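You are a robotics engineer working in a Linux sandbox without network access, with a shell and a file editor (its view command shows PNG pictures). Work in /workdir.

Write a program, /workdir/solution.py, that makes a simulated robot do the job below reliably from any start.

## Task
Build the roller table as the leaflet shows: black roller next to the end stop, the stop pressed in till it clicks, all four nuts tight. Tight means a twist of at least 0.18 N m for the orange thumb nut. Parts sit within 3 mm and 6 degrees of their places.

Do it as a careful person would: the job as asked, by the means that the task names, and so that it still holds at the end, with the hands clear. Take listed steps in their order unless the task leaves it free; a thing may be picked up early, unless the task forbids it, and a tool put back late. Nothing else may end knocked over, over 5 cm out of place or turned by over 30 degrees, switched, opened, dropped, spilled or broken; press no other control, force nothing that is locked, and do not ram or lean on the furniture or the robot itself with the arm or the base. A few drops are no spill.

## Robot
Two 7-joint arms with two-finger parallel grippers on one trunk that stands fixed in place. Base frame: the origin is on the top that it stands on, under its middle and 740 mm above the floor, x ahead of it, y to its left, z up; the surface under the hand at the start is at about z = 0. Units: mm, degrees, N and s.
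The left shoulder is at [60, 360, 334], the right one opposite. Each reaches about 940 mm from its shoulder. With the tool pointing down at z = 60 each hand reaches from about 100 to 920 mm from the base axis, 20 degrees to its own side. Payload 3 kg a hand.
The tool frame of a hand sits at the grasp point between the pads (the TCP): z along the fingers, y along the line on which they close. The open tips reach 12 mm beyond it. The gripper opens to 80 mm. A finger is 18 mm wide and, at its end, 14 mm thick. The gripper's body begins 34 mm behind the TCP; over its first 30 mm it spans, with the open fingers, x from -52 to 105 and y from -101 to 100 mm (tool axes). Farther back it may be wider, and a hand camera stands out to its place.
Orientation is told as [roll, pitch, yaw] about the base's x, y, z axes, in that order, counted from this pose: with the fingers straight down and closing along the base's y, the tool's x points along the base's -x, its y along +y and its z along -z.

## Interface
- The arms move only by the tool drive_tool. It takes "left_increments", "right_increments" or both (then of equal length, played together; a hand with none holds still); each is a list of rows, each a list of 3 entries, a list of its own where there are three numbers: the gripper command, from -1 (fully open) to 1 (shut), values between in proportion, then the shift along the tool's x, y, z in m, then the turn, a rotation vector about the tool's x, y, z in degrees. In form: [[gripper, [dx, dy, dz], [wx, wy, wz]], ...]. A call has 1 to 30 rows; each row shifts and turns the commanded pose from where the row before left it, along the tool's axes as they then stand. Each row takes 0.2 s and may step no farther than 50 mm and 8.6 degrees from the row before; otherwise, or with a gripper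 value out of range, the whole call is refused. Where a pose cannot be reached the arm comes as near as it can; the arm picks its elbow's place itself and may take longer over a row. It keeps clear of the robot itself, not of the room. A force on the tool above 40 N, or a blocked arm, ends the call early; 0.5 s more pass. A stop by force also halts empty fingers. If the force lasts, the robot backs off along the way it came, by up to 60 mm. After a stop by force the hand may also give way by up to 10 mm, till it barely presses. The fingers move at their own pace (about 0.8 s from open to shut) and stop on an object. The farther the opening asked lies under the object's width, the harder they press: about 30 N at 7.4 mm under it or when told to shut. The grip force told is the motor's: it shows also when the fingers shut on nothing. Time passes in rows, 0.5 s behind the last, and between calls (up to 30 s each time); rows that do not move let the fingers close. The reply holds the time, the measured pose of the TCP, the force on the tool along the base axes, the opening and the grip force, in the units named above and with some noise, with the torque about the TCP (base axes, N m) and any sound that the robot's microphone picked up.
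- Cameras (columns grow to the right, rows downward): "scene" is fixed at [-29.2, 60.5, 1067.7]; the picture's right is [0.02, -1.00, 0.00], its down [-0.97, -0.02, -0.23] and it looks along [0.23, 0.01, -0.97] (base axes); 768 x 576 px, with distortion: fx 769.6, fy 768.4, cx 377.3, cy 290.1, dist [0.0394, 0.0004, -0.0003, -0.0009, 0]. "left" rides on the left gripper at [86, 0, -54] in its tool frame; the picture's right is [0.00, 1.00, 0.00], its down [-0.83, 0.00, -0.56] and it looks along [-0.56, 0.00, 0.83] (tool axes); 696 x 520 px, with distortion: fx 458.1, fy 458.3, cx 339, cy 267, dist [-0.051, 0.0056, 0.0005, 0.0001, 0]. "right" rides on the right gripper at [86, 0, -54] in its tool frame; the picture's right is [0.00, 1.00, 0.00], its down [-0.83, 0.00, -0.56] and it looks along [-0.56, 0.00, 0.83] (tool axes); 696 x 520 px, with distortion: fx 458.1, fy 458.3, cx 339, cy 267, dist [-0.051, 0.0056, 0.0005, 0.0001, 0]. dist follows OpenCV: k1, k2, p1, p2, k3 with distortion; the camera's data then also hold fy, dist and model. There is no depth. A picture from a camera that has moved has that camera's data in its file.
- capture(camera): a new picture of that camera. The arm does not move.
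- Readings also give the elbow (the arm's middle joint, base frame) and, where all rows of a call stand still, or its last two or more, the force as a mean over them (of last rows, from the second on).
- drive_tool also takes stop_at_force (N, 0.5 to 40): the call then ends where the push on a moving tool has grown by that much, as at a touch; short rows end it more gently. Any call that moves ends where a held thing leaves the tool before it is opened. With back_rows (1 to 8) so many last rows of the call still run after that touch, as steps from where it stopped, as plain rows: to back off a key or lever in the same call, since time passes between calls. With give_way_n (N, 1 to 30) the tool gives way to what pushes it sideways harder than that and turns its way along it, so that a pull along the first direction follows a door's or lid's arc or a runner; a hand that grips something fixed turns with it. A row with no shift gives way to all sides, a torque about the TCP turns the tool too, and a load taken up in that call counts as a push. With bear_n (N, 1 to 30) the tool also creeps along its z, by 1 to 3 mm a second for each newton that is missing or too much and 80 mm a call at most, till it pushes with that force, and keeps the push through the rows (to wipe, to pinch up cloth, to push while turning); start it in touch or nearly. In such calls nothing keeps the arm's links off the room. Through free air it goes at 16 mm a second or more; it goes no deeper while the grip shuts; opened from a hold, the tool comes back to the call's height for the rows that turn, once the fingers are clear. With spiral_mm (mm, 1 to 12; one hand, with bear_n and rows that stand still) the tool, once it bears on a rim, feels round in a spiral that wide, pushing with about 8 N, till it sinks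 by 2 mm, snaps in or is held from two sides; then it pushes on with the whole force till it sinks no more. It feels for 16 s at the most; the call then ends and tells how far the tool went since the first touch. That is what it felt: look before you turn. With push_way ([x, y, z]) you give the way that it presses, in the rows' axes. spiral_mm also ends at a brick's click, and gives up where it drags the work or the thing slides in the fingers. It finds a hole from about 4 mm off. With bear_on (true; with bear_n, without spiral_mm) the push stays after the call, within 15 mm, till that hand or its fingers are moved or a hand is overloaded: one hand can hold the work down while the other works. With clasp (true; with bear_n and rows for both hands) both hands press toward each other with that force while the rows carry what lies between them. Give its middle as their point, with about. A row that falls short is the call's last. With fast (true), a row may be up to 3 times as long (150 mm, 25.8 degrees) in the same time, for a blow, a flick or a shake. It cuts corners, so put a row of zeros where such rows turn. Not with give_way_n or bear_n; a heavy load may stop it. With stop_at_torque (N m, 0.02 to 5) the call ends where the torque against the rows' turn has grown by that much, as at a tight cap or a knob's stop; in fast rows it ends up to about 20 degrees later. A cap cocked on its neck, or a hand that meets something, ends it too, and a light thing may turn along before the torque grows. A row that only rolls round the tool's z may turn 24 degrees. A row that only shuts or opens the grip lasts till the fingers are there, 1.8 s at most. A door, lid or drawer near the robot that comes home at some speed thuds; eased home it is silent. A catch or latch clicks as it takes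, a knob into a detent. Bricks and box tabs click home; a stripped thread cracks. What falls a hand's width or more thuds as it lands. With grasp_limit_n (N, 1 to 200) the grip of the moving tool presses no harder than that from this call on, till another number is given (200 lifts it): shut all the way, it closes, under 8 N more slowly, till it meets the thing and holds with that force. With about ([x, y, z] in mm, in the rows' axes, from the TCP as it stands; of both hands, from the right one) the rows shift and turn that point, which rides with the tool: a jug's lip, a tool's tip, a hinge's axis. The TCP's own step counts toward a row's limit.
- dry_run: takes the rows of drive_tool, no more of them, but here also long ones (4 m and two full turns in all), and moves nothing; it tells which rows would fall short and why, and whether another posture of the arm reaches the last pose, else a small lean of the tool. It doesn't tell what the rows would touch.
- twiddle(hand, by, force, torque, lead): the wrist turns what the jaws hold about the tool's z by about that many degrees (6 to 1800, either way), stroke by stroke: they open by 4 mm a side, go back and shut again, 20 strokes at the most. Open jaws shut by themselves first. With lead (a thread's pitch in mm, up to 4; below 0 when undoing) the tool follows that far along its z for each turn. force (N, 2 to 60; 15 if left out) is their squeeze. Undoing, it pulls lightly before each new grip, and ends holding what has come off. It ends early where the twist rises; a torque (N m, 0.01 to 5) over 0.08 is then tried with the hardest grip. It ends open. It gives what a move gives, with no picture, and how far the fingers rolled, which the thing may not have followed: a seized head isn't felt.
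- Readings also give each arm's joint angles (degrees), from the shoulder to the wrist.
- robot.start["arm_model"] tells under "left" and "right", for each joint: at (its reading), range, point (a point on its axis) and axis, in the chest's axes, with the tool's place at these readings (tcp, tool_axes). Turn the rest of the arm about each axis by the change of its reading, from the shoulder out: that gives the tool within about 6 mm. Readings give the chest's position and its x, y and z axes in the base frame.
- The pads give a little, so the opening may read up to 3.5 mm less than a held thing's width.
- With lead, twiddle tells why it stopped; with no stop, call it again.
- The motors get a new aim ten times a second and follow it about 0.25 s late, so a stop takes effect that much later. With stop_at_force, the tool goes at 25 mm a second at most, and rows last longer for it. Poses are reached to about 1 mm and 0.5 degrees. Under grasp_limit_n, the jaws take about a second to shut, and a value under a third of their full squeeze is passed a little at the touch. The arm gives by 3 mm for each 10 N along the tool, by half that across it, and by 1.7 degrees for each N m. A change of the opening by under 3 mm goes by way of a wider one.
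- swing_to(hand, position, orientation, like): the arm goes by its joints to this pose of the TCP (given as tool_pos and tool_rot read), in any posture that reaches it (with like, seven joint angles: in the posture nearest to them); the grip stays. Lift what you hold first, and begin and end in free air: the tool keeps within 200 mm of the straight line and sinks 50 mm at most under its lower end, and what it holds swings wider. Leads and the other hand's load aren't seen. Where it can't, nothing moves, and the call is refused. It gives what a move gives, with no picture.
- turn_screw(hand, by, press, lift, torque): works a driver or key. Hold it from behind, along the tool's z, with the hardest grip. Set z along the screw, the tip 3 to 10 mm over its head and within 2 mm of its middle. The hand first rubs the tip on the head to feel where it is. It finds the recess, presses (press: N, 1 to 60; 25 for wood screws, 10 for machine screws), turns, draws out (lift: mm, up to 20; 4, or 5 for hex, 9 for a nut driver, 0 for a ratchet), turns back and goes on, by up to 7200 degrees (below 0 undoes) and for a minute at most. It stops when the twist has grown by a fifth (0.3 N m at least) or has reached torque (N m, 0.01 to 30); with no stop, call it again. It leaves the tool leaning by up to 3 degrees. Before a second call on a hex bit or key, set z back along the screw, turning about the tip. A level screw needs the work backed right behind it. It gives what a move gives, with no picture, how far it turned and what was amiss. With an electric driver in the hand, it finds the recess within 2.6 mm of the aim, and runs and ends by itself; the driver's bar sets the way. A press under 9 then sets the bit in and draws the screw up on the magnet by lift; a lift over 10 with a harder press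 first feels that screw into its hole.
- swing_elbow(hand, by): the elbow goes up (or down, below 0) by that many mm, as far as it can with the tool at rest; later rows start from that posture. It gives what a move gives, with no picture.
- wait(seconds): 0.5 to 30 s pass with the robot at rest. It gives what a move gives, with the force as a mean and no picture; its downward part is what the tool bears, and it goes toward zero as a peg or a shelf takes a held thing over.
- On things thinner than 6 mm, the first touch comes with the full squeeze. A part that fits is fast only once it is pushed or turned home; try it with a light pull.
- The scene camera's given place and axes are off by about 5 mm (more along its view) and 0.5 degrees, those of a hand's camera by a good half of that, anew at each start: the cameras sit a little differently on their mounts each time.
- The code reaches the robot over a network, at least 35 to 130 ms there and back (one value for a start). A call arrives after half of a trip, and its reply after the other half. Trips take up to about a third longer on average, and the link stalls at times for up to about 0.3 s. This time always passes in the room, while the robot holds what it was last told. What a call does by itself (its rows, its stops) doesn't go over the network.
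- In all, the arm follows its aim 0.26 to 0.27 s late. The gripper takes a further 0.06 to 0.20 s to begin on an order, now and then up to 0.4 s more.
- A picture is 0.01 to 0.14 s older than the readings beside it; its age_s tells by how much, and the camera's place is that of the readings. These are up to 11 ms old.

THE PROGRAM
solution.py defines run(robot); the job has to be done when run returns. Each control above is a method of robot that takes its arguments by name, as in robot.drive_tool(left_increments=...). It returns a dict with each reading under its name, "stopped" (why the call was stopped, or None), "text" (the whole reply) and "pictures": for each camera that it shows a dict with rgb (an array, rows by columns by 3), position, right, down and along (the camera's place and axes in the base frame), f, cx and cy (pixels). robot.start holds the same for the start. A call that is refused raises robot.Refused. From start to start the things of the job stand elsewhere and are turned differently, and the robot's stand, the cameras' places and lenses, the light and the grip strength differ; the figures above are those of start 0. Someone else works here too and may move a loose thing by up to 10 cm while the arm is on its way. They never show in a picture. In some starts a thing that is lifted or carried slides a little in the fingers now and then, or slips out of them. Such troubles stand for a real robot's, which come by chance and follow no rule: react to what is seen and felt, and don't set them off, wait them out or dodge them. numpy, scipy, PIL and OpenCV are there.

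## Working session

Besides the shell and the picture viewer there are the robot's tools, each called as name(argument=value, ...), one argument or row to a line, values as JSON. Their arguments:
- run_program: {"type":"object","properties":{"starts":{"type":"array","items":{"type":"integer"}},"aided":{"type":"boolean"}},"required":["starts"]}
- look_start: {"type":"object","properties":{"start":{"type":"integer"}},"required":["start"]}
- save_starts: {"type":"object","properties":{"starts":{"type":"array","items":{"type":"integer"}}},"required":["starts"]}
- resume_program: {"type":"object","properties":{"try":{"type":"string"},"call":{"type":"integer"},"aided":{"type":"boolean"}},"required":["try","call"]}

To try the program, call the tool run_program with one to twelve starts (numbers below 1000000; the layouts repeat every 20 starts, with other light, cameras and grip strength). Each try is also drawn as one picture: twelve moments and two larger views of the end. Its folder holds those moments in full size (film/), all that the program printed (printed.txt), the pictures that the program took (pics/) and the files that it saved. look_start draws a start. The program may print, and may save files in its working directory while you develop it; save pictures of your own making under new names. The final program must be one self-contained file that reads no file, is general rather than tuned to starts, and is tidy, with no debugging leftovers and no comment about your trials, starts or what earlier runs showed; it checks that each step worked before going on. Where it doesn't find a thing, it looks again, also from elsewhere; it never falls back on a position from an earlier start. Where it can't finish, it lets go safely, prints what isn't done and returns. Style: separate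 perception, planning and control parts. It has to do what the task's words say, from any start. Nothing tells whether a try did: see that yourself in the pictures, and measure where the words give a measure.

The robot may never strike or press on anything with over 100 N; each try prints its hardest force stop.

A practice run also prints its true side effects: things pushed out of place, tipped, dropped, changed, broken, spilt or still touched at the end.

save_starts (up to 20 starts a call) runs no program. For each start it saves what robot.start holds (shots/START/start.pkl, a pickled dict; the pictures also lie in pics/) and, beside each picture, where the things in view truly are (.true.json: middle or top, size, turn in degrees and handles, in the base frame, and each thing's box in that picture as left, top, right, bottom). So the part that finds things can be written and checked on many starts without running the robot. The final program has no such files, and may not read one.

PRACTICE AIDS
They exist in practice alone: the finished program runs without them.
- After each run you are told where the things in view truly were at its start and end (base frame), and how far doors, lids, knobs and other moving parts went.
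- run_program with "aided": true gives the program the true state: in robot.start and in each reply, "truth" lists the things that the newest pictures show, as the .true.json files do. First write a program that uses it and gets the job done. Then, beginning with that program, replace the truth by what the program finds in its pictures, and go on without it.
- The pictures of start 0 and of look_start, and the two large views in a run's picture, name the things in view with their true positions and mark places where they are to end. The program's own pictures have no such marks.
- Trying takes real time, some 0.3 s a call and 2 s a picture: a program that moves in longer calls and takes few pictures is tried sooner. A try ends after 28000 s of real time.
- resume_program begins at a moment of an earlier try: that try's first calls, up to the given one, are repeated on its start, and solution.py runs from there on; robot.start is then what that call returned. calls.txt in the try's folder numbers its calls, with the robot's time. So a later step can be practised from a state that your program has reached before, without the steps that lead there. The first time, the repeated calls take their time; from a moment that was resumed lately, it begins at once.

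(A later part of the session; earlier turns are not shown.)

```bash
cd /workdir; cat src/p1_base.py src/p2_shapes.py
```

```text
"""Builds the roller table: end stop, black roller, five silver rollers, two rails, four nuts.

The file has five parts: geometry, the things' shapes, perception, planning and control,
followed by the job itself.  Lengths are in mm and angles in degrees; a pose is a 4 x 4 matrix.
"""
import contextlib
import copy
import functools
import itertools
import re
from dataclasses import dataclass, replace

import cv2
import numpy as np
from scipy import ndimage
from scipy.optimize import least_squares
from scipy.spatial.transform import Rotation

# ======================================================================================
# Geometry
# ======================================================================================

X, Y, Z = np.eye(3)
inv = np.linalg.inv
norm = np.linalg.norm


def turn(axis, degrees):
    return cv2.Rodrigues(np.radians(degrees) * np.asarray(axis, float))[0]


def pose(position=(0, 0, 0), rotation=None):
    result = np.eye(4)
    result[:3, 3] = position
    if rotation is not None:
        result[:3, :3] = rotation
    return result


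def at(x, y, z, yaw=0.0):
    return pose((x, y, z), turn(Z, yaw))


def spin(axis, degrees):
    return pose(rotation=turn(axis, degrees))


def apply(place, points):
    return np.asarray(points) @ place[:3, :3].T + place[:3, 3]


def nudged(place, change):
    """The pose shifted along and turned about its own axes by six numbers."""
    return place @ pose(change[:3], turn(change[3:], 1))


def change_between(a, b):
    """The six numbers that nudge pose a to pose b."""
    step = inv(a) @ b
    return np.r_[step[:3, 3], Rotation.from_matrix(step[:3, :3]).as_rotvec(degrees=True)]


def raised(place, height):
    return pose(height * Z) @ place


def yaw_of(place):
    return np.degrees(np.arctan2(place[1, 0], place[0, 0]))


def unit(vectors):
    return vectors / np.maximum(norm(vectors, axis=-1, keepdims=True), 1e-9)


def wrapped(angle):
    return (angle + 180) % 360 - 180


def sights_blocked(eye, points, blocks, grow):
    """Tells for each point whether the way from the eye to it passes through a block."""
    way = points - eye
    way = np.where(np.abs(way) < 1e-9, 1e-9, way)[:, None]
    a, b = (blocks[:, 0] - grow - eye) / way, (blocks[:, 1] + grow - eye) / way
    enter, leave = np.minimum(a, b).max(2), np.maximum(a, b).min(2)
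    return ((enter < leave) & (enter < 1) & (leave > 0)).any(1)


def gaps_to(points, blocks):
    """Each point's distance from the nearest block."""
    outside = np.maximum(blocks[:, 0] - points[:, None], points[:, None] - blocks[:, 1])
    return (norm(np.maximum(outside, 0), axis=2) + np.minimum(outside.max(2), 0)).min(1)


# ======================================================================================
# Shapes.  Each thing has x along its length and z up; the fingers close along its y.
# ======================================================================================

class Shape:
    """A thing's edges, round sides and bulk, in its own axes."""

    def __init__(self, name, paint=None, rest=0.0, width=0.0):
        self.name, self.paint, self.kind = name, paint, self
        self.rest = rest                    # height of the origin over what the thing lies on
        self.width = width                  # between the fingers
        self.edges = np.zeros((0, 4, 3))    # point, tangent and the normals of both faces
        self.soft = np.zeros(0, bool)       # a soft edge shows only against what lies behind it
        self.blocks = np.zeros((0, 2, 3))   # lowest and highest corner
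        self.drums = []                     # axis number, from, to, radius, middle
        self.skin = np.zeros((0, 2, 3))     # point and normal where the paint shows
        self.lean = np.eye(4)               # takes points into the axes of the blocks and drums
        self.likes = [np.eye(4), spin(Z, 180)]      # turns that leave it looking the same
        self.round = None                   # the axis about which it is round

    def radius(self):
        """How far the thing reaches from its origin at the most."""
        drums = [norm(middle) + np.hypot(max(-start, end), radius) for _, start, end, radius, middle in self.drums]
        return max([*drums, *norm(np.abs(self.blocks).max(1), axis=1)]) + norm(self.lean[:3, 3])

    def turned(self, axis, degrees, width):
        """The same thing turned in its axes, to be gripped in another way."""
        shape, rotation = copy.copy(self), spin(unit(axis), degrees)
        shape.width, shape.lean = width, inv(rotation)
        shape.edges, shape.skin = apply(rotation, self.edges), apply(rotation, self.skin)
        return shape

    def add_edge(self, points, tangents, one_face, other_face, soft=False):
        rows = np.stack(np.broadcast_arrays(points, tangents, one_face, other_face), axis=1)
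        self.edges, self.soft = np.concatenate([self.edges, rows]), np.r_[self.soft, [soft] * len(rows)]

    def line(self, a, b, one_face, other_face=None, step=4.0, soft=False):
        a, b = np.array(a, float), np.array(b, float)
        count = max(2, int(norm(b - a) / step))
        points = a + np.outer((np.arange(count) + 1) / (count + 1), b - a)
        self.add_edge(points, unit(b - a), one_face, one_face if other_face is None else other_face, soft)

    def ring(self, middle, cap, radius, count, slopes=(0, 0), soft=False):
        """A circle round the axis cap, between two faces whose normals slope away from that axis."""
        first = np.roll(cap, 1)
        angles = 2 * np.pi * (np.arange(count) + 0.5) / count
        out = np.outer(np.cos(angles), first) + np.outer(np.sin(angles), np.cross(cap, first))
        faces = [np.cos(slope) * cap + np.sin(slope) * out for slope in np.radians(slopes)]
        self.add_edge(middle + radius * out, np.cross(cap, out), *faces, soft)

    def bevel(self, middle, cap, radius, width, count):
        """The bevelled end of a round thing."""
        self.ring(middle, cap, radius - width, count, (0, 45), soft=True)
        self.ring(middle - width * cap, cap, radius, count, (45, 90), soft=True)

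    def block(self, low, high):
        self.blocks = np.concatenate([self.blocks, [np.sort([low, high], axis=0)]])

    def drum(self, axis, start, end, radius, middle=(0, 0, 0)):
        self.drums.append((axis, start, end, radius, np.array(middle, float)))

    def painted(self, points, normals):
        rows = np.stack(np.broadcast_arrays(np.array(points, float), normals), axis=1)
        self.skin = np.concatenate([self.skin, rows])

    def cuboid(self, half, step, bevel=0.5):
        half, axes = np.array(half, float), np.eye(3)
        self.block(bevel - half, half - bevel)
        self.likes += [spin(X, 180), spin(Y, 180)]
        for i, s, t in itertools.product(range(3), (-1, 1), (-1, 1)):
            a, b = s * axes[i - 1], t * axes[i - 2]
            for face, middle in ((a, (a + b) * half - bevel * b), (b, (a + b) * half - bevel * a)):
                self.line(middle - half * axes[i], middle + half * axes[i], face, unit(a + b),
                          min(step, half[i] / 3), soft=True)
            self.painted([a * half + 0.4 * b * half + k * half * axes[i] for k in (-0.5, 0, 0.5)], a)

    def outline(self, eye):
        """Points and tangents of all edges and round sides that show from the eye."""
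        points, tangents, one_face, other_face = self.edges.transpose(1, 0, 2)
        sight = unit(eye - points)
        least, most = np.sort([(sight * one_face).sum(1), (sight * other_face).sum(1)], axis=0)
        shown = np.where(self.soft, (least < 0) & (most > 0), most > 0.1)
        points, tangents, back = [points[shown]], [tangents[shown]], inv(self.lean)
        for axis, start, end, radius, middle in self.drums:
            along = np.eye(3)[axis]
            away = (apply(self.lean, eye) - middle) * (1 - along)
            share = radius / max(norm(away), 1e-6)
            if share < 0.6:
                steps = np.linspace(start, end, max(3, int((end - start) / 2.5)) + 2)[1:-1]
                for side in (-1, 1):
                    out = share * unit(away) + side * np.sqrt(1 - share ** 2) * np.cross(along, unit(away))
                    points.append(apply(back, middle + radius * out + np.outer(steps, along)))
                    tangents.append(np.tile(back[:3, axis], (len(steps), 1)))
        points, tangents = np.vstack(points), np.vstack(tangents)
        shown = ~self.hides(eye, points, -0.35)
        return points[shown], tangents[shown]

    def hides(self, eye, points, grow):
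        """Tells for each point whether this thing, grown all round, covers it from the eye."""
        eye, points, hidden = apply(self.lean, eye), apply(self.lean, points), np.zeros(len(points), bool)
        if len(self.blocks):
            hidden |= sights_blocked(eye, points, self.blocks, grow)
        way = points - eye
        for axis, start, end, radius, middle in self.drums:
            across = 1 - np.eye(3)[axis]
            offset, flat = (eye - middle) * across, way * across
            square = np.maximum((flat ** 2).sum(1), 1e-9)
            nearest = -(flat @ offset) / square
            half = np.sqrt(np.maximum(nearest ** 2 - (offset @ offset - (radius + grow) ** 2) / square, 0))
            ends = (np.array([[start - grow], [end + grow]]) - eye[axis]) / (way[:, axis] + 1e-9)
            enter, leave = np.maximum(nearest - half, ends.min(0)), np.minimum(nearest + half, ends.max(0))
            hidden |= (enter < leave) & (enter < 1) & (leave > 0)
        return hidden

    def gaps(self, points):
        """Each point's distance from the thing."""
        points = apply(self.lean, points)
        gaps = gaps_to(points, self.blocks) if len(self.blocks) else np.full(len(points), np.inf)
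        for axis, start, end, radius, middle in self.drums:
            beside = norm((points - middle) * (1 - np.eye(3)[axis]), axis=1) - radius
            beyond = np.maximum(start - points[:, axis], points[:, axis] - end)
            outside = np.hypot(np.maximum(beside, 0), np.maximum(beyond, 0))
            gaps = np.minimum(gaps, outside + np.minimum(np.maximum(beside, beyond), 0))
        return gaps


SLOTS = (100, 60, 20, -20, -60, -100)       # along the frame, the first next to the end stop
STUD_X, STUD_Y, STUD_TOP = 80, 44, 71
WALL_TOP, RAIL_TOP, SOCKET_X = 50, 62, 142
BOARD_TOP, RAIL_ON_BOARD = 8, 66
COLUMN = 100.7                              # of the leaflet's print


def frame_shape():
    shape = Shape("frame", "green")
    shape.block((-131.5, -62.5, 0), (158.5, 62.5, 14))
    shape.block((SOCKET_X - 10.4, -27.4, 0), (SOCKET_X + 10.4, 27.4, 43))
    shape.line((-131.5, -34, 14), (-131.5, 34, 14), Z, -X)
    slots = np.sort(SLOTS)
    for s in (-1, 1):
        shape.block((-126, s * 44.6, 0), (157, s * 54, WALL_TOP))
        shape.block((-126, s * 35, 0), (157, s * 54, 37.3))
        shape.line((-126, s * 54, WALL_TOP), (157, s * 54, WALL_TOP), Z, s * Y, 6)
        shape.line((-126, s * 54, 14), (157, s * 54, 14), s * Y, step=9)
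        shape.line((-126, s * 35, 14), (125, s * 35, 14), -s * Y, step=9)
        shape.line((-131.5, s * 62.5, 3), (158.5, s * 62.5, 3), s * Y, step=12)
        for a, b in zip(np.r_[-126, slots + 6.2], np.r_[slots - 6.2, 157]):
            shape.block((a, s * 35, 0), (b, s * 54, WALL_TOP))
            shape.line((a, s * 35, WALL_TOP), (b, s * 35, WALL_TOP), Z, -s * Y)
        for x in slots:
            shape.line((x - 4, s * 44.6, WALL_TOP), (x + 4, s * 44.6, WALL_TOP), Z, -s * Y)
            for k in (-1, 1):
                shape.line((x + k * 6.2, s * 35, WALL_TOP), (x + k * 6.2, s * 44.6, WALL_TOP), Z, step=3)
                shape.line((x + k * 4.4, s * 35, 48.2), (x + k * 4.4, s * 44.6, 48.2), unit(Z - k * X), step=3)
                shape.line((x + k * 4.4, s * 35, 37.3), (x + k * 4.4, s * 35, 48.2), -s * Y, step=3)
        for k, x in ((-1, -126), (1, 157)):
            shape.line((x, s * 35, WALL_TOP), (x, s * 54, WALL_TOP), Z, k * X, 2.5)
            shape.line((x, s * 54, 14), (x, s * 54, WALL_TOP), s * Y, k * X)
            shape.line((x, s * 35, 14), (x, s * 35, WALL_TOP), -s * Y, k * X, 6)
            shape.drum(2, WALL_TOP, STUD_TOP - 1, 3, (k * STUD_X, s * STUD_Y, 0))
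        shape.line((SOCKET_X + s * 10.4, -27.4, 44), (SOCKET_X + s * 10.4, 27.4, 44), Z, s * X)
        shape.line((SOCKET_X - 8, s * 27.4, 44), (SOCKET_X + 8, s * 27.4, 44), Z, s * Y)
        shape.painted([(SOCKET_X + s * 9, y, 44) for y in (-20, -10, 0, 10, 20)], Z)
    return shape


def roller_shape(paint):
    shape = Shape(paint + " roller", paint, rest=13.3, width=25)
    shape.round = X
    shape.drum(0, -31.8, 31.8, 12.5)
    for s in (-1, 1):
        shape.drum(0, *sorted((s * 33, s * 42.3)), 4)
        shape.bevel(s * 33 * X, s * X, 12.5, 1.2, 48)
        shape.bevel(s * 43.35 * X, s * X, 4, 1.05, 28)
        shape.ring(s * 33.2 * X, s * X, 9.05, 32)
    for out in (turn(X, angle) @ Z for angle in range(0, 360, 30)):
        shape.painted([12.5 * out + x * X for x in (-24, -12, 0, 12, 24)], out)
    return shape


def stop_shape():
    shape = Shape("end stop", "pink", rest=25, width=12)
    shape.cuboid((23, 6, 25), 3)
    return shape


def rail_shape():
    shape = Shape("rail", "purple", rest=6, width=18)
    shape.cuboid((120, 9, 6), 5)
    for x, z in itertools.product((-STUD_X, STUD_X), (-1, 1)):
        shape.ring(x * X + 6 * z * Z, z * Z, 3.9, 20)
    return shape


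def nut_shape():
    shape = Shape("nut", "orange", rest=10, width=25.5)
    shape.round, shape.likes = Z, [spin(Z, angle) for angle in range(0, 360, 15)]
    shape.drum(2, -5, 5, 12.8)
    shape.drum(2, -10, -5, 7)
    shape.ring(5 * Z, Z, 12.8, 48, (0, 90))
    shape.ring(-5 * Z, -Z, 12.8, 48, (0, 90))
    shape.ring(-10 * Z, -Z, 7, 30, (0, 90))
    shape.ring(5 * Z, Z, 3.4, 20)
    shape.ring(-10 * Z, -Z, 3.4, 20)
    for out in (turn(Z, angle) @ X for angle in range(0, 360, 30)):
        shape.painted([9 * out + 5 * Z], Z)
        shape.painted([10 * out - 5 * Z], -Z)
        shape.painted([12.6 * out], out)
    return shape


def leaflet_shape():
    """An A3 sheet that leans back on its stand; the origin is under the middle of its foot."""
    shape = Shape("leaflet")
    sheet = pose(4 * Z, turn(X, 60))
    shape.lean = inv(sheet)
    shape.block((-210, 0, -160), (210, 297, 0))
    for x, low, high in ((-210, 0, 297), (210, 0, 297), (106, 47, 85), (196, 47, 85),
                         *((COLUMN * column, 8, 270) for column in range(-2, 3))):
        shape.line(*apply(sheet, [(x, low, 0), (x, high, 0)]), sheet[:3, 2], step=6)
    for y, left, right in ((0, -210, 210), (139, -201, 201), (47, 106, 196), (85, 106, 196)):
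        shape.line(*apply(sheet, [(left, y, 0), (right, y, 0)]), sheet[:3, 2], step=6)
    return shape


def post_shape(radius):
    """The foot of an arm, or the stand between the arms."""
    shape = Shape("post")
    shape.drum(2, 0, 420, radius)
    shape.drum(2, 0, 40, 80)
    return shape


def plain_shape(name, *blocks):
    shape = Shape(name)
    for low, high in blocks:
        shape.block(low, high)
    return shape


BOARD = plain_shape("board", ((-135, -85, -8), (135, 85, 0)))
CRADLE = plain_shape("cradle", ((-20, -14, 0), (20, 14, 8)))        # under a roller
POCKET = plain_shape("pocket", ((-28, -10, 0), (28, 10, 9)))        # round the end stop's foot
BOUNDS = plain_shape("bounds of the workplace", ((680, -2000, 0), (2000, 2000, 280)),
                     ((725, -2000, 0), (2000, 2000, 2000)), ((-2000, 725, 0), (2000, 2000, 2000)))
FRAME, STOP, RAIL, NUT = frame_shape(), stop_shape(), rail_shape(), nut_shape()
BLACK, SILVER = roller_shape("black"), roller_shape("silver")
LEAFLET, FOOT, STAND = leaflet_shape(), post_shape(75), post_shape(28)

ROLLERS = BLACK, SILVER

# The leaflet's steps: each part with its pose in the frame's axes.
STEPS = [(STOP, at(SOCKET_X, 0, 55, 90)),
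         *((SILVER if i else BLACK, at(x, 0, 41.3, 90)) for i, x in enumerate(SLOTS)),
         *((RAIL, at(0, y, WALL_TOP + RAIL.rest)) for y in (STUD_Y, -STUD_Y)),
         *((NUT, at(x, y, RAIL_TOP + NUT.rest)) for y in (STUD_Y, -STUD_Y) for x in (STUD_X, -STUD_X))]
THREAD = 5.6    # a nut stands this much over its seat when its thread begins to take
```

```bash
cd /workdir; cat src/p5_control.py src/p6_job.py
```

```text
# ======================================================================================
# Control
# ======================================================================================

class Mishap(Exception):
    """A step went wrong in a way that a fresh look may mend."""


class Link:
    """The robot, its latest readings and what it has heard."""

    def __init__(self, robot):
        self.robot, self.readings, self.sounds = robot, robot.start, set()

    def call(self, name, **arguments):
        try:
            self.readings = getattr(self.robot, name)(**arguments)
        except self.robot.Refused as refusal:
            raise Mishap(f"the robot refused a move: {refusal}") from refusal
        for line in re.findall("heard:.*", self.readings["text"]):
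            self.sounds.update(re.findall(r"\w+", line))
        return self.readings

    def heard(self, sound):
        """Tells whether a sound has come since it was last asked for."""
        came = sound in self.sounds
        self.sounds.discard(sound)
        return came


class Arm:
    """One arm with its gripper and camera."""

    def __init__(self, link, side):
        self.link, self.side = link, side
        self.linkage, self.camera = Linkage(link.readings, side), Camera()
        self.opening = 80.0     # asked of the fingers
        self.load = None        # the held part, in the tool's axes
        self.aim = self.tool    # the commanded pose, which the joints reach only in small jumps

    def reading(self, name):
        return np.array(self.link.readings[f"{self.side}_{name}"], float)

    @property
    def tool(self):
        rotation = Rotation.from_euler("xyz", self.reading("tool_rot"), degrees=True).as_matrix()
        return pose(self.reading("tool_pos"), rotation @ DOWN)

    @property
    def gap(self):
        return float(self.reading("finger_gap"))

    @property
    def carried(self):
        """The held part in the base's axes."""
        return Thing(self.load.shape, self.tool @ self.load.place)

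    @property
    def twist(self):
        """The torque with which the tool turns what it holds about its z."""
        return -self.reading("ft_torque") @ self.tool[:3, 2]

    def outline(self, opening=0.0):
        """Points on the hand and its load, in the tool's axes."""
        load = [self.load.points] if self.load else []
        return np.vstack([PALM, finger_points(max(self.gap, opening)), *load])

    def grips(self, shape):
        """Tells whether the fingers are as far apart as a good grip on the shape has them."""
        return shape.width - 3.5 < self.gap < shape.width + 1.2

    def look(self):
        picture = self.link.robot.capture(camera=self.side)["pictures"][self.side]
        return View(picture, self.camera, self.tool, self.gap)

    def row(self, change=(0, 0, 0, 0, 0, 0)):
        return [1 - self.opening / 40, [float(v) / 1000 for v in change[:3]], [float(v) for v in change[3:]]]

    def rows_through(self, poses, step=45.0, angle=8.4):
        stops = [self.aim]
        for goal in poses:
            stops += between(stops[-1], goal, step, angle)
        return [self.row(change_between(a, b)) for a, b in zip(stops, stops[1:])]

    def rolls(self, angle, step):
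        count = int(np.ceil(abs(angle) / step))
        return [self.row((0, 0, 0, 0, 0, angle / count)) for _ in range(count)]

    def drive(self, rows, **options):
        """Plays rows; tells whether they ran to their end."""
        for first in range(0, len(rows), 30):
            batch = rows[first:first + 30]
            stopped = self.link.call("drive_tool", **{f"{self.side}_increments": batch}, **options)["stopped"]
            for _, shift, rotation in batch:
                self.aim = nudged(self.aim, np.r_[1000 * np.array(shift), rotation])
            error = change_between(self.aim, self.tool)
            self.aim = self.tool if stopped or "bear_n" in options or norm(error) > 2 else nudged(self.aim, 0.35 * error)
            if stopped:
                return False
        return True

    def follow(self, poses, step=45.0, **options):
        """Goes through poses in free air."""
        arrived = self.drive(self.rows_through(poses, step) + [self.row()], **options)
        if arrived and norm(change_between(self.tool, poses[-1])) > 2.5:
            arrived = self.drive(self.rows_through(poses[-1:], step) + [self.row()], **options)
        if self.load and self.gap < 4:
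            lost, self.load = self.load, None
            raise Mishap(f"the {lost.shape.name} slipped out of the fingers")
        if norm(change_between(self.tool, poses[-1])) > (6 if arrived else 2.5):
            raise Mishap(f"the {self.side} hand was stopped on its way")

    def can_follow(self, poses):
        """Asks the robot whether the arm gets through these poses clear of itself."""
        stops = [self.aim, *poses]
        rows = [self.row(change_between(a, b)) for a, b in zip(stops, stops[1:])]
        try:
            return f"{self.side} hand would fall short" not in self.link.robot.dry_run(**{f"{self.side}_increments": rows})
        except self.link.robot.Refused:
            return False

    def lower(self, start, depth, step, force):
        """Goes straight down from a pose close by till it is pushed back; tells whether that happened."""
        return not self.drive(self.rows_through([start, raised(start, -depth)], step), stop_at_force=force)

    def bear(self, force, rows=None, **options):
        """Pushes straight down with a force, standing still or through some rows."""
        self.drive(rows or [self.row()] * 5, bear_n=force, push_way=(-self.tool[2, :3]).tolist(), **options)

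    def set_fingers(self, opening):
        self.opening = opening
        self.drive([self.row()])

    def let_go(self, opening):
        self.load = None
        self.set_fingers(opening)

    def take_posture(self, joints):
        """Turns the joints to other angles for the same pose of the tool, unless the robot refuses."""
        with contextlib.suppress(Mishap):
            self.link.call("swing_to", hand=self.side, position=self.reading("tool_pos").tolist(),
                           orientation=self.reading("tool_rot").tolist(), like=joints.tolist())
        self.aim = self.tool


# ======================================================================================
# The job
# ======================================================================================

HIGH = 340                                  # the hands are over everything at this height
PARKS = {"left": (380, 540), "right": (380, -540)}
LOOKOUTS = {"left": [(350, 450), (350, 130), (350, 290), (450, 540), (280, 200), (470, 200)],
            "right": [(350, -170), (350, 130), (350, -20), (400, -420), (280, -100), (470, -100)]}
TIGHT, AMPLE = 0.23, 0.3                    # N m: safely more than the task asks, and where to stop
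FREE_TURN, FULL_TURN = 1850, 3600           # a nut is still loose after the first, surely home after the second
TRIES = 8


def lookout(x, y):
    return pose((x, y, HIGH), turn(Y, CAMERA_TILT) @ DOWN)


class Builder:
    """Carries out the leaflet's steps."""

    def __init__(self, robot):
        self.link = Link(robot)
        self.arms = {side: Arm(self.link, side) for side in PARKS}
        self.scene = Scene([arm.linkage.shoulder for arm in self.arms.values()])
        self.planner = Planner(self.scene, {side: arm.linkage for side, arm in self.arms.items()})
        self.transfer = None    # the one under way

    # ---- moving about

    def travel(self, arm, goal, opening=None):
        self.ease_posture(arm)
        route = self.planner.route(arm.side, arm.tool, goal, arm.outline(opening or 0))
        if route is None and arm.tool[2, 3] < HIGH - 60:
            arm.drive(arm.rows_through([raised(arm.aim, 60)], 10))
            route = self.planner.route(arm.side, arm.tool, goal, arm.outline(opening or 0))
        if route is None:
            raise Mishap(f"the {arm.side} hand has no clear way")
        if opening:
            arm.opening = opening
        arm.follow(route)
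        if self.ease_posture(arm):
            arm.follow([goal])

    def ease_posture(self, arm):
        """Brings the elbow back up if the arm has wound itself out of the planned posture; tells whether it did."""
        joints, wanted = arm.reading("joint angles"), arm.linkage.solve(arm.tool)
        eased = (abs(joints[2]) > 32 and arm.linkage.slack(wanted) > 2
                 and min(self.planner.room(tool, arm.outline()) for tool in arm.linkage.arc(joints, wanted)) > 15)
        if eased:
            arm.take_posture(wanted)
        return eased

    def park(self, arm):
        if norm(arm.tool[:2, 3] - PARKS[arm.side]) > 20:
            self.travel(arm, lookout(*PARKS[arm.side]))

    def take_turn(self, side):
        """Parks the other arm and returns this one."""
        for arm in self.arms.values():
            if arm.side != side:
                self.park(arm)
        return self.arms[side]

    # ---- looking

    def look_down(self, side, x, y):
        arm = self.take_turn(side)
        self.travel(arm, lookout(x, y), 80)
        return arm.look()

    def survey(self):
        """Finds the frame, the leaflet and the parts, and calibrates both cameras."""
        for arm in self.arms.values():
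            arm.follow([raised(arm.tool, HIGH - arm.tool[2, 3])])
        views = [view for side in self.arms for view in self.get_bearings(side)]
        self.scene.leaflet = find_leaflet(views, [self.scene.frame], self.scene.leaflet)
        for view in sorted(views, key=lambda view: -norm(view.tool[:2, 3] - self.scene.frame.middle[:2])):
            self.scene.add_parts(view)
        for side, places in LOOKOUTS.items():
            for place in places[2:]:
                if self.scene.missing():
                    self.scene.add_parts(self.look_down(side, *place))

    def get_bearings(self, side):
        """Looks from above till the frame shows, then calibrates this arm's camera on it."""
        arm, scene = self.arms[side], self.scene
        views = [self.look_down(side, *LOOKOUTS[side][0])]
        for x, y in LOOKOUTS[side][1:]:
            views.append(self.look_down(side, x, y))
            frame = find_frame(views[-1])
            if frame is None:
                continue
            scene.frame = Thing(FRAME, frame)
            scene.leaflet = scene.leaflet or find_leaflet(views, [scene.frame])
            if scene.leaflet is None:
                continue
            close_views = [views[-1]]
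            for tool in self.planner.frame_views(side):
                self.travel(arm, tool)
                close_views.append(arm.look())
            frame = calibrate(arm.camera, close_views, frame)
            if frame is not None:
                scene.frame.place = frame
                return views
        raise Mishap(f"the {side} camera did not find the frame and the leaflet")

    def search(self, near):
        """Takes stock from above, first over a given point, and looks closely wherever a missing part may lie."""
        scene = self.scene
        for side in sorted(LOOKOUTS, key=lambda side: norm(self.arms[side].tool[:2, 3] - near[:2])):
            for place in sorted(LOOKOUTS[side], key=lambda place: norm(place - near[:2] - (80, 0))):
                view = self.look_down(side, *place)
                scene.take_stock(view)
                for shape in scene.missing():
                    for seed in suspects(view, shape, scene.things()):
                        if shape in scene.missing():
                            self.inspect(Thing(shape, seed), view)
                if not scene.missing():
                    return

    def inspect(self, guess, view):
        """Looks from several sides at a part that a view seems to show, and notes how it lies."""
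        sights = {side: self.planner.part_views(side, guess.middle) for side in self.planner.sides(guess)}
        side = max(sights, key=lambda side: len(sights[side]) - norm(self.arms[side].tool[:3, 3] - guess.middle) / 500)
        arm, views = self.take_turn(side), [view]
        self.scene.loose.append(guess)
        for tool in sights[side]:
            with contextlib.suppress(Mishap):
                self.travel(arm, tool, 80)
                views.append(arm.look())
        self.scene.loose.remove(guess)
        part = find_stray(guess.shape, guess.place, views, self.scene.things()) if len(views) > 1 else None
        self.scene.loose += [part] if part else []

    # ---- planning a step

    def first_workable(self, transfers, base):
        """The first of these transfers that has clear ways and that the robot agrees to."""
        for transfer in transfers[:12]:
            part, side, hold, grasp = transfer.part, transfer.side, transfer.hold, transfer.grasp
            arm, home = self.take_turn(side), base @ transfer.seat @ transfer.grip
            self.ease_posture(arm)
            load = np.vstack([PALM, finger_points(hold.shape.width), Thing(hold.shape, inv(transfer.grip)).points])
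            there = self.planner.route(side, arm.tool, backed(grasp, STANDOFF), arm.outline(hold.opening))
            back = self.planner.route(side, lifted(grasp, part), raised(home, INSERTIONS[part.shape].entry + 9), load, part)
            threading = part.shape is NUT and base is not TABLE
            last = screwed(home, (base @ transfer.seat)[:3, 3], np.linspace(0, 0.7 * FIRST_TURN, 1 + 3 * threading))
            if there and back and arm.can_follow([*thinned(there), grasp, *thinned(back), *last]):
                return transfer
        return None

    def choose(self, seat):
        """A transfer of a loose part to its seat; first sets parts down anew till one can go.  Fallen parts go first."""
        for _ in range(5):
            frame = self.scene.frame.place
            parts = sorted(self.scene.parts(seat.shape), key=lambda part: norm(part.middle - (frame @ seat.place)[:3, 3]))
            for astray in (True, False):
                group = [part for part in parts if part.astray == astray]
                for part in group:
                    transfer = self.first_workable(self.planner.to_seat(part, seat.place), frame)
                    if transfer:
                        return transfer
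                if any(self.relay(part, seat.place) for part in group):
                    break
            else:
                break
        raise Mishap(f"no {seat.shape.name} can be reached")

    # ---- handling a part

    def relay(self, part, seat):
        """Sets a part down where it can be taken up better; tells whether there was such a place."""
        ways = (self.first_workable(transfers, TABLE) for transfers in self.planner.relays(part, seat))
        transfer = next(filter(None, ways), None)
        if transfer is None:
            return False
        arm = self.fetch(transfer)
        laid = self.put_down(arm, transfer.seat)
        if laid.shape is RAIL and abs(laid.place[2, 2]) < 0.5:
            self.topple(arm, laid)
        self.back_off(arm)
        if part.sided:
            self.scene.loose.append(replace(part, place=laid.place @ transfer.hold.shape.lean @ inv(transfer.stance)))
        elif part.astray:
            self.inspect(laid, arm.look())
        else:
            self.scene.loose.append(laid)
        return True

    def fetch(self, transfer):
        """Takes up the part; returns the arm that holds it."""
        arm, part, hold = self.arms[transfer.side], transfer.part, transfer.hold
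        self.travel(arm, backed(transfer.grasp, STANDOFF), hold.opening)
        if not self.scene.refit(part, arm.look(), 6):
            raise Mishap(f"the {part.shape.name} is no longer where it was")
        self.scene.loose.remove(part)
        grasp = transfer.grasp
        arm.follow([backed(grasp, 25), *between(backed(grasp, 12), grasp, 3)], step=5, stop_at_force=6)
        arm.set_fingers(0)
        if arm.grips(hold.shape):
            slid = change_between(inv(transfer.grip), inv(arm.tool) @ part.place @ transfer.stance)
            arm.load, self.transfer = Thing(hold.shape, nudged(inv(transfer.grip), slid * ALONG_PADS)), transfer
            arm.follow([lifted(arm.aim, part)], step=6)
        if not arm.grips(hold.shape):
            arm.let_go(hold.opening)
            raise Mishap(f"the fingers have no good hold on the {part.shape.name}")
        return arm

    def put_down(self, arm, place):
        """Lays the held part down gently and lets it go; returns it as it then lies."""
        self.travel(arm, raised(place, 24) @ inv(arm.load.place))
        seen = find_in_hand(arm.look(), arm.load)
        if self.planner.room(place @ inv(seen), PALM) > 2:
            arm.load.place = seen
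        start = raised(place, 6) @ inv(arm.load.place)
        arm.follow([start])
        arm.lower(start, 6 + BOARD_TOP + 3, 1.5, 3)
        shape, place = arm.load.shape, pose((*arm.carried.middle[:2], place[2, 3]), place[:3, :3])
        arm.let_go(self.transfer.hold.opening)
        return Thing(shape.kind, place @ inv(shape.lean))

    def topple(self, arm, rail):
        """Tips a rail that stands on its side between the open fingers over toward the robot, with a rising push."""
        way = -np.sign(arm.aim[0, 1]) * arm.aim[:3, 1]
        arm.follow([pose(across * way + up * Z) @ arm.aim for across, up in ((5.5, 3), (22, 12), (27, 12))], step=2)
        rail.place = at(*(rail.middle + 15 * way - 3 * Z), yaw_of(rail.place))

    def back_off(self, arm):
        """Draws the open fingers out: up along their pads, then backward."""
        across = arm.aim[:3, 1]
        above = pose(14 * unit(Z - across[2] * across)) @ arm.aim
        arm.follow([above, backed(above, 28)], step=7)

    def line_up(self, arm, place):
        """Brings the held part just over its place in the frame, by pictures that show both."""
        entry = INSERTIONS[arm.load.shape].entry
        beside = pose(-25 * np.sign(place[1, 3]) * Y) @ place if arm.load.shape is RAIL else place

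        def over(spot, height):
            return raised(self.scene.frame.place @ spot, entry + height) @ inv(arm.load.place)

        for _ in range(4):
            self.travel(arm, over(beside, 9))
            if not arm.grips(arm.load.shape):
                raise Mishap(f"the {arm.load.shape.name} is askew in the fingers")
            view = arm.look()
            arm.load.place = find_in_hand(view, arm.load)
            if not self.scene.track_frame(view, arm.carried):
                raise Mishap("the frame is no longer where it was")
            if norm((over(beside, 9) - arm.tool)[:2, 3]) < 4:
                arm.follow([over(place, 7), over(place, 5)], step=13)
                arm.follow([over(place, 3)])
                return over(place, 3)
        raise Mishap(f"the {arm.load.shape.name} cannot be lined up")

    def height_over(self, arm, place):
        return arm.carried.middle[2] - place[2, 3]

    def insert(self, arm, place):
        """Lowers the held part into its place, feeling for the way where it lands on a rim."""
        shape, insertion = arm.load.shape, INSERTIONS[arm.load.shape]
        lowest, highest = insertion.caught
        for _ in range(3):
            arm.lower(self.line_up(arm, place), insertion.entry + 12, 1.2, insertion.push)
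            height, before = self.height_over(arm, place), np.inf
            while highest <= height < before - 1.5:
                arm.bear(4, spiral_mm=3.5)
                height, before = self.height_over(arm, place), height
            if lowest < height < highest:
                return
            arm.follow([raised(arm.aim, insertion.entry + 9 - height)], step=5)
        raise Mishap(f"the {shape.name} does not go in")

    def push_till_click(self, arm):
        """Bears down harder and harder on the end stop; tells whether it clicked."""
        for force in (6, 10, 15, 22, 30):
            arm.bear(force)
            if self.link.heard("snap"):
                return True
        return False

    def start_thread(self, arm):
        """Turns the nut onto its stud under a light push."""
        arm.bear(4, arm.rows_through(screwed(arm.aim, arm.carried.middle, np.linspace(0, FIRST_TURN, 16)[1:])))

    def build_in(self, seat):
        transfer = self.choose(seat)
        arm = self.fetch(transfer)
        self.insert(arm, transfer.seat)
        if seat.shape is NUT:
            self.start_thread(arm)
        seat.fast = self.push_till_click(arm) if seat.shape is STOP else seat.shape is not NUT
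        seat.hand = arm.side, transfer.seat @ transfer.grip
        arm.let_go(INSERTIONS[seat.shape].release)
        self.back_off(arm)
        view = arm.look()
        self.scene.track_frame(view, Thing(seat.shape, self.scene.frame.place @ seat.place))
        if not self.scene.check_seat(seat, view):
            raise Mishap(f"the {seat.shape.name} does not show in its place")

    def press_in(self, seat):
        """Pushes the end stop down with shut fingers till it clicks."""
        side, tool = seat.hand
        arm = self.take_turn(side)
        self.travel(arm, raised(self.scene.frame.place @ tool, 40), HOLDS[STOP][0].opening)
        view = arm.look()
        if not (self.scene.track_frame(view) and self.scene.check_seat(seat, view)):
            raise Mishap("the end stop is no longer in its socket")
        arm.set_fingers(1)
        start = raised(self.scene.frame.place @ tool, 28)
        arm.follow([start], step=8)
        seat.fast = arm.lower(start, 20, 1.2, 5) and self.push_till_click(arm)
        arm.follow([raised(arm.aim, 30)], step=8)
        if not seat.fast:
            self.scene.note_upside_down(seat)
            raise Mishap("the end stop does not click this way up")

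    # ---- tightening a nut

    def straddle(self, seat):
        """Brings open fingers round a started nut; returns the arm and the span of its strokes."""
        nearest = min(self.arms, key=lambda side: norm(self.arms[side].tool[:3, 3] - seat.part.middle))
        axis = apply(self.scene.frame.place, seat.place[:3, 3])
        grips = self.planner.turning_grips(axis)
        for span, side, first in sorted(grips, key=lambda grip: -min(grip[0], 240) * (1 + (grip[1] == nearest))):
            arm, over = self.take_turn(side), raised(first, 40)
            self.ease_posture(arm)
            route = self.planner.route(side, arm.tool, over, arm.outline(HOLDS[NUT][0].opening))
            if route and arm.can_follow([*thinned(route), *screwed(first, axis, np.linspace(0, span, 12))]):
                break
        else:
            raise Mishap("no hand has room to turn the nut")
        self.travel(arm, over, INSERTIONS[NUT].release)
        view = arm.look()
        if not (self.scene.track_frame(view) and self.scene.check_seat(seat, view)):
            raise Mishap("the nut is no longer on its stud")
        first[:2, 3] = seat.part.middle[:2]
        arm.follow([raised(first, 25), raised(first, THREAD)], step=5, stop_at_force=6)
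        return arm, first, span

    def tighten(self, seat):
        """Runs a started nut down its stud, stroke by stroke, and pulls it tight."""
        arm, first, span = self.straddle(seat)
        turned = FIRST_TURN
        while not seat.fast:
            if turned > FULL_TURN:
                raise Mishap("the nut does not get tight")
            arm.set_fingers(0)
            if not arm.grips(NUT):
                raise Mishap("the fingers did not close well on the nut")
            quick = np.clip(FREE_TURN - turned, 0, span)
            slow = min(span - quick, 6 * (29 - np.ceil(quick / 24)))
            ran = arm.drive(arm.rolls(quick, 24) + arm.rolls(slow, 6), stop_at_torque=0.1)
            if not ran:
                seat.fast = self.pull_tight(arm, span - (yaw_of(first) - yaw_of(arm.aim) + 10) % 360 + 10)
            ahead = (yaw_of(first) - yaw_of(arm.aim) + 10) % 360 - 10
            turned += ahead
            arm.opening = INSERTIONS[NUT].release
            if not seat.fast:
                arm.drive([arm.row()] + arm.rolls(-ahead, 24))
                arm.follow([raised(first, max(0, THREAD - turned / 360))])
        arm.set_fingers(INSERTIONS[NUT].release)
        self.back_off(arm)

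    def pull_tight(self, arm, room):
        """Turns on in small steps while the twist grows; tells whether the nut is tight."""
        twists, best = [0, 0], 0
        while best < AMPLE and 3 * (len(twists) - 1) <= min(room, 60):
            arm.drive(arm.rolls(3, 1.5))
            twists.append(arm.twist)
            best = max(best, np.mean(twists[-3:]))
        return best > TIGHT

    # ---- the whole job

    def free_hands(self):
        """Puts back what a hand still holds, and draws the fingers out of the work."""
        for arm in self.arms.values():
            if arm.load:
                self.put_down(arm, self.transfer.part.place @ self.transfer.stance)
            elif arm.tool[2, 3] < 110:
                arm.set_fingers(min(80, max(arm.gap + 4, arm.opening)))
            if arm.tool[2, 3] < 110:
                self.back_off(arm)

    def recover(self):
        """Frees the hands and looks at everything afresh."""
        self.free_hands()
        self.search(min(self.arms.values(), key=lambda arm: arm.tool[2, 3]).tool[:3, 3])

    def next_seat(self):
        if self.link.heard("pop"):
            self.scene.seats[0].fast = False
        return self.scene.next_seat()

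    def build(self):
        self.survey()
        troubled = bool(self.scene.missing())
        while seat := self.next_seat():
            try:
                if troubled:
                    troubled = False
                    self.recover()
                elif seat.part and seat.shape is NUT:
                    self.tighten(seat)
                elif seat.part and seat.shape is STOP:
                    self.press_in(seat)
                else:
                    self.build_in(seat)
            except Mishap as mishap:
                print(f"{seat.shape.name}: {mishap}")
                troubled, seat.mishaps = True, seat.mishaps + 1
                if seat.mishaps >= TRIES:
                    raise

    def finish(self):
        try:
            self.free_hands()
            for arm in self.arms.values():
                self.park(arm)
        except Mishap as mishap:
            print(f"Could not draw back: {mishap}")


def run(robot):
    builder = Builder(robot)
    try:
        builder.build()
    except Mishap as mishap:
        print(f"Giving up: {mishap}")
    builder.finish()
    undone = [seat.shape.name for seat in builder.scene.seats if not (seat.part and seat.fast)]
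    print("Not done: " + ", ".join(undone) if undone else "The roller table is built.")
```

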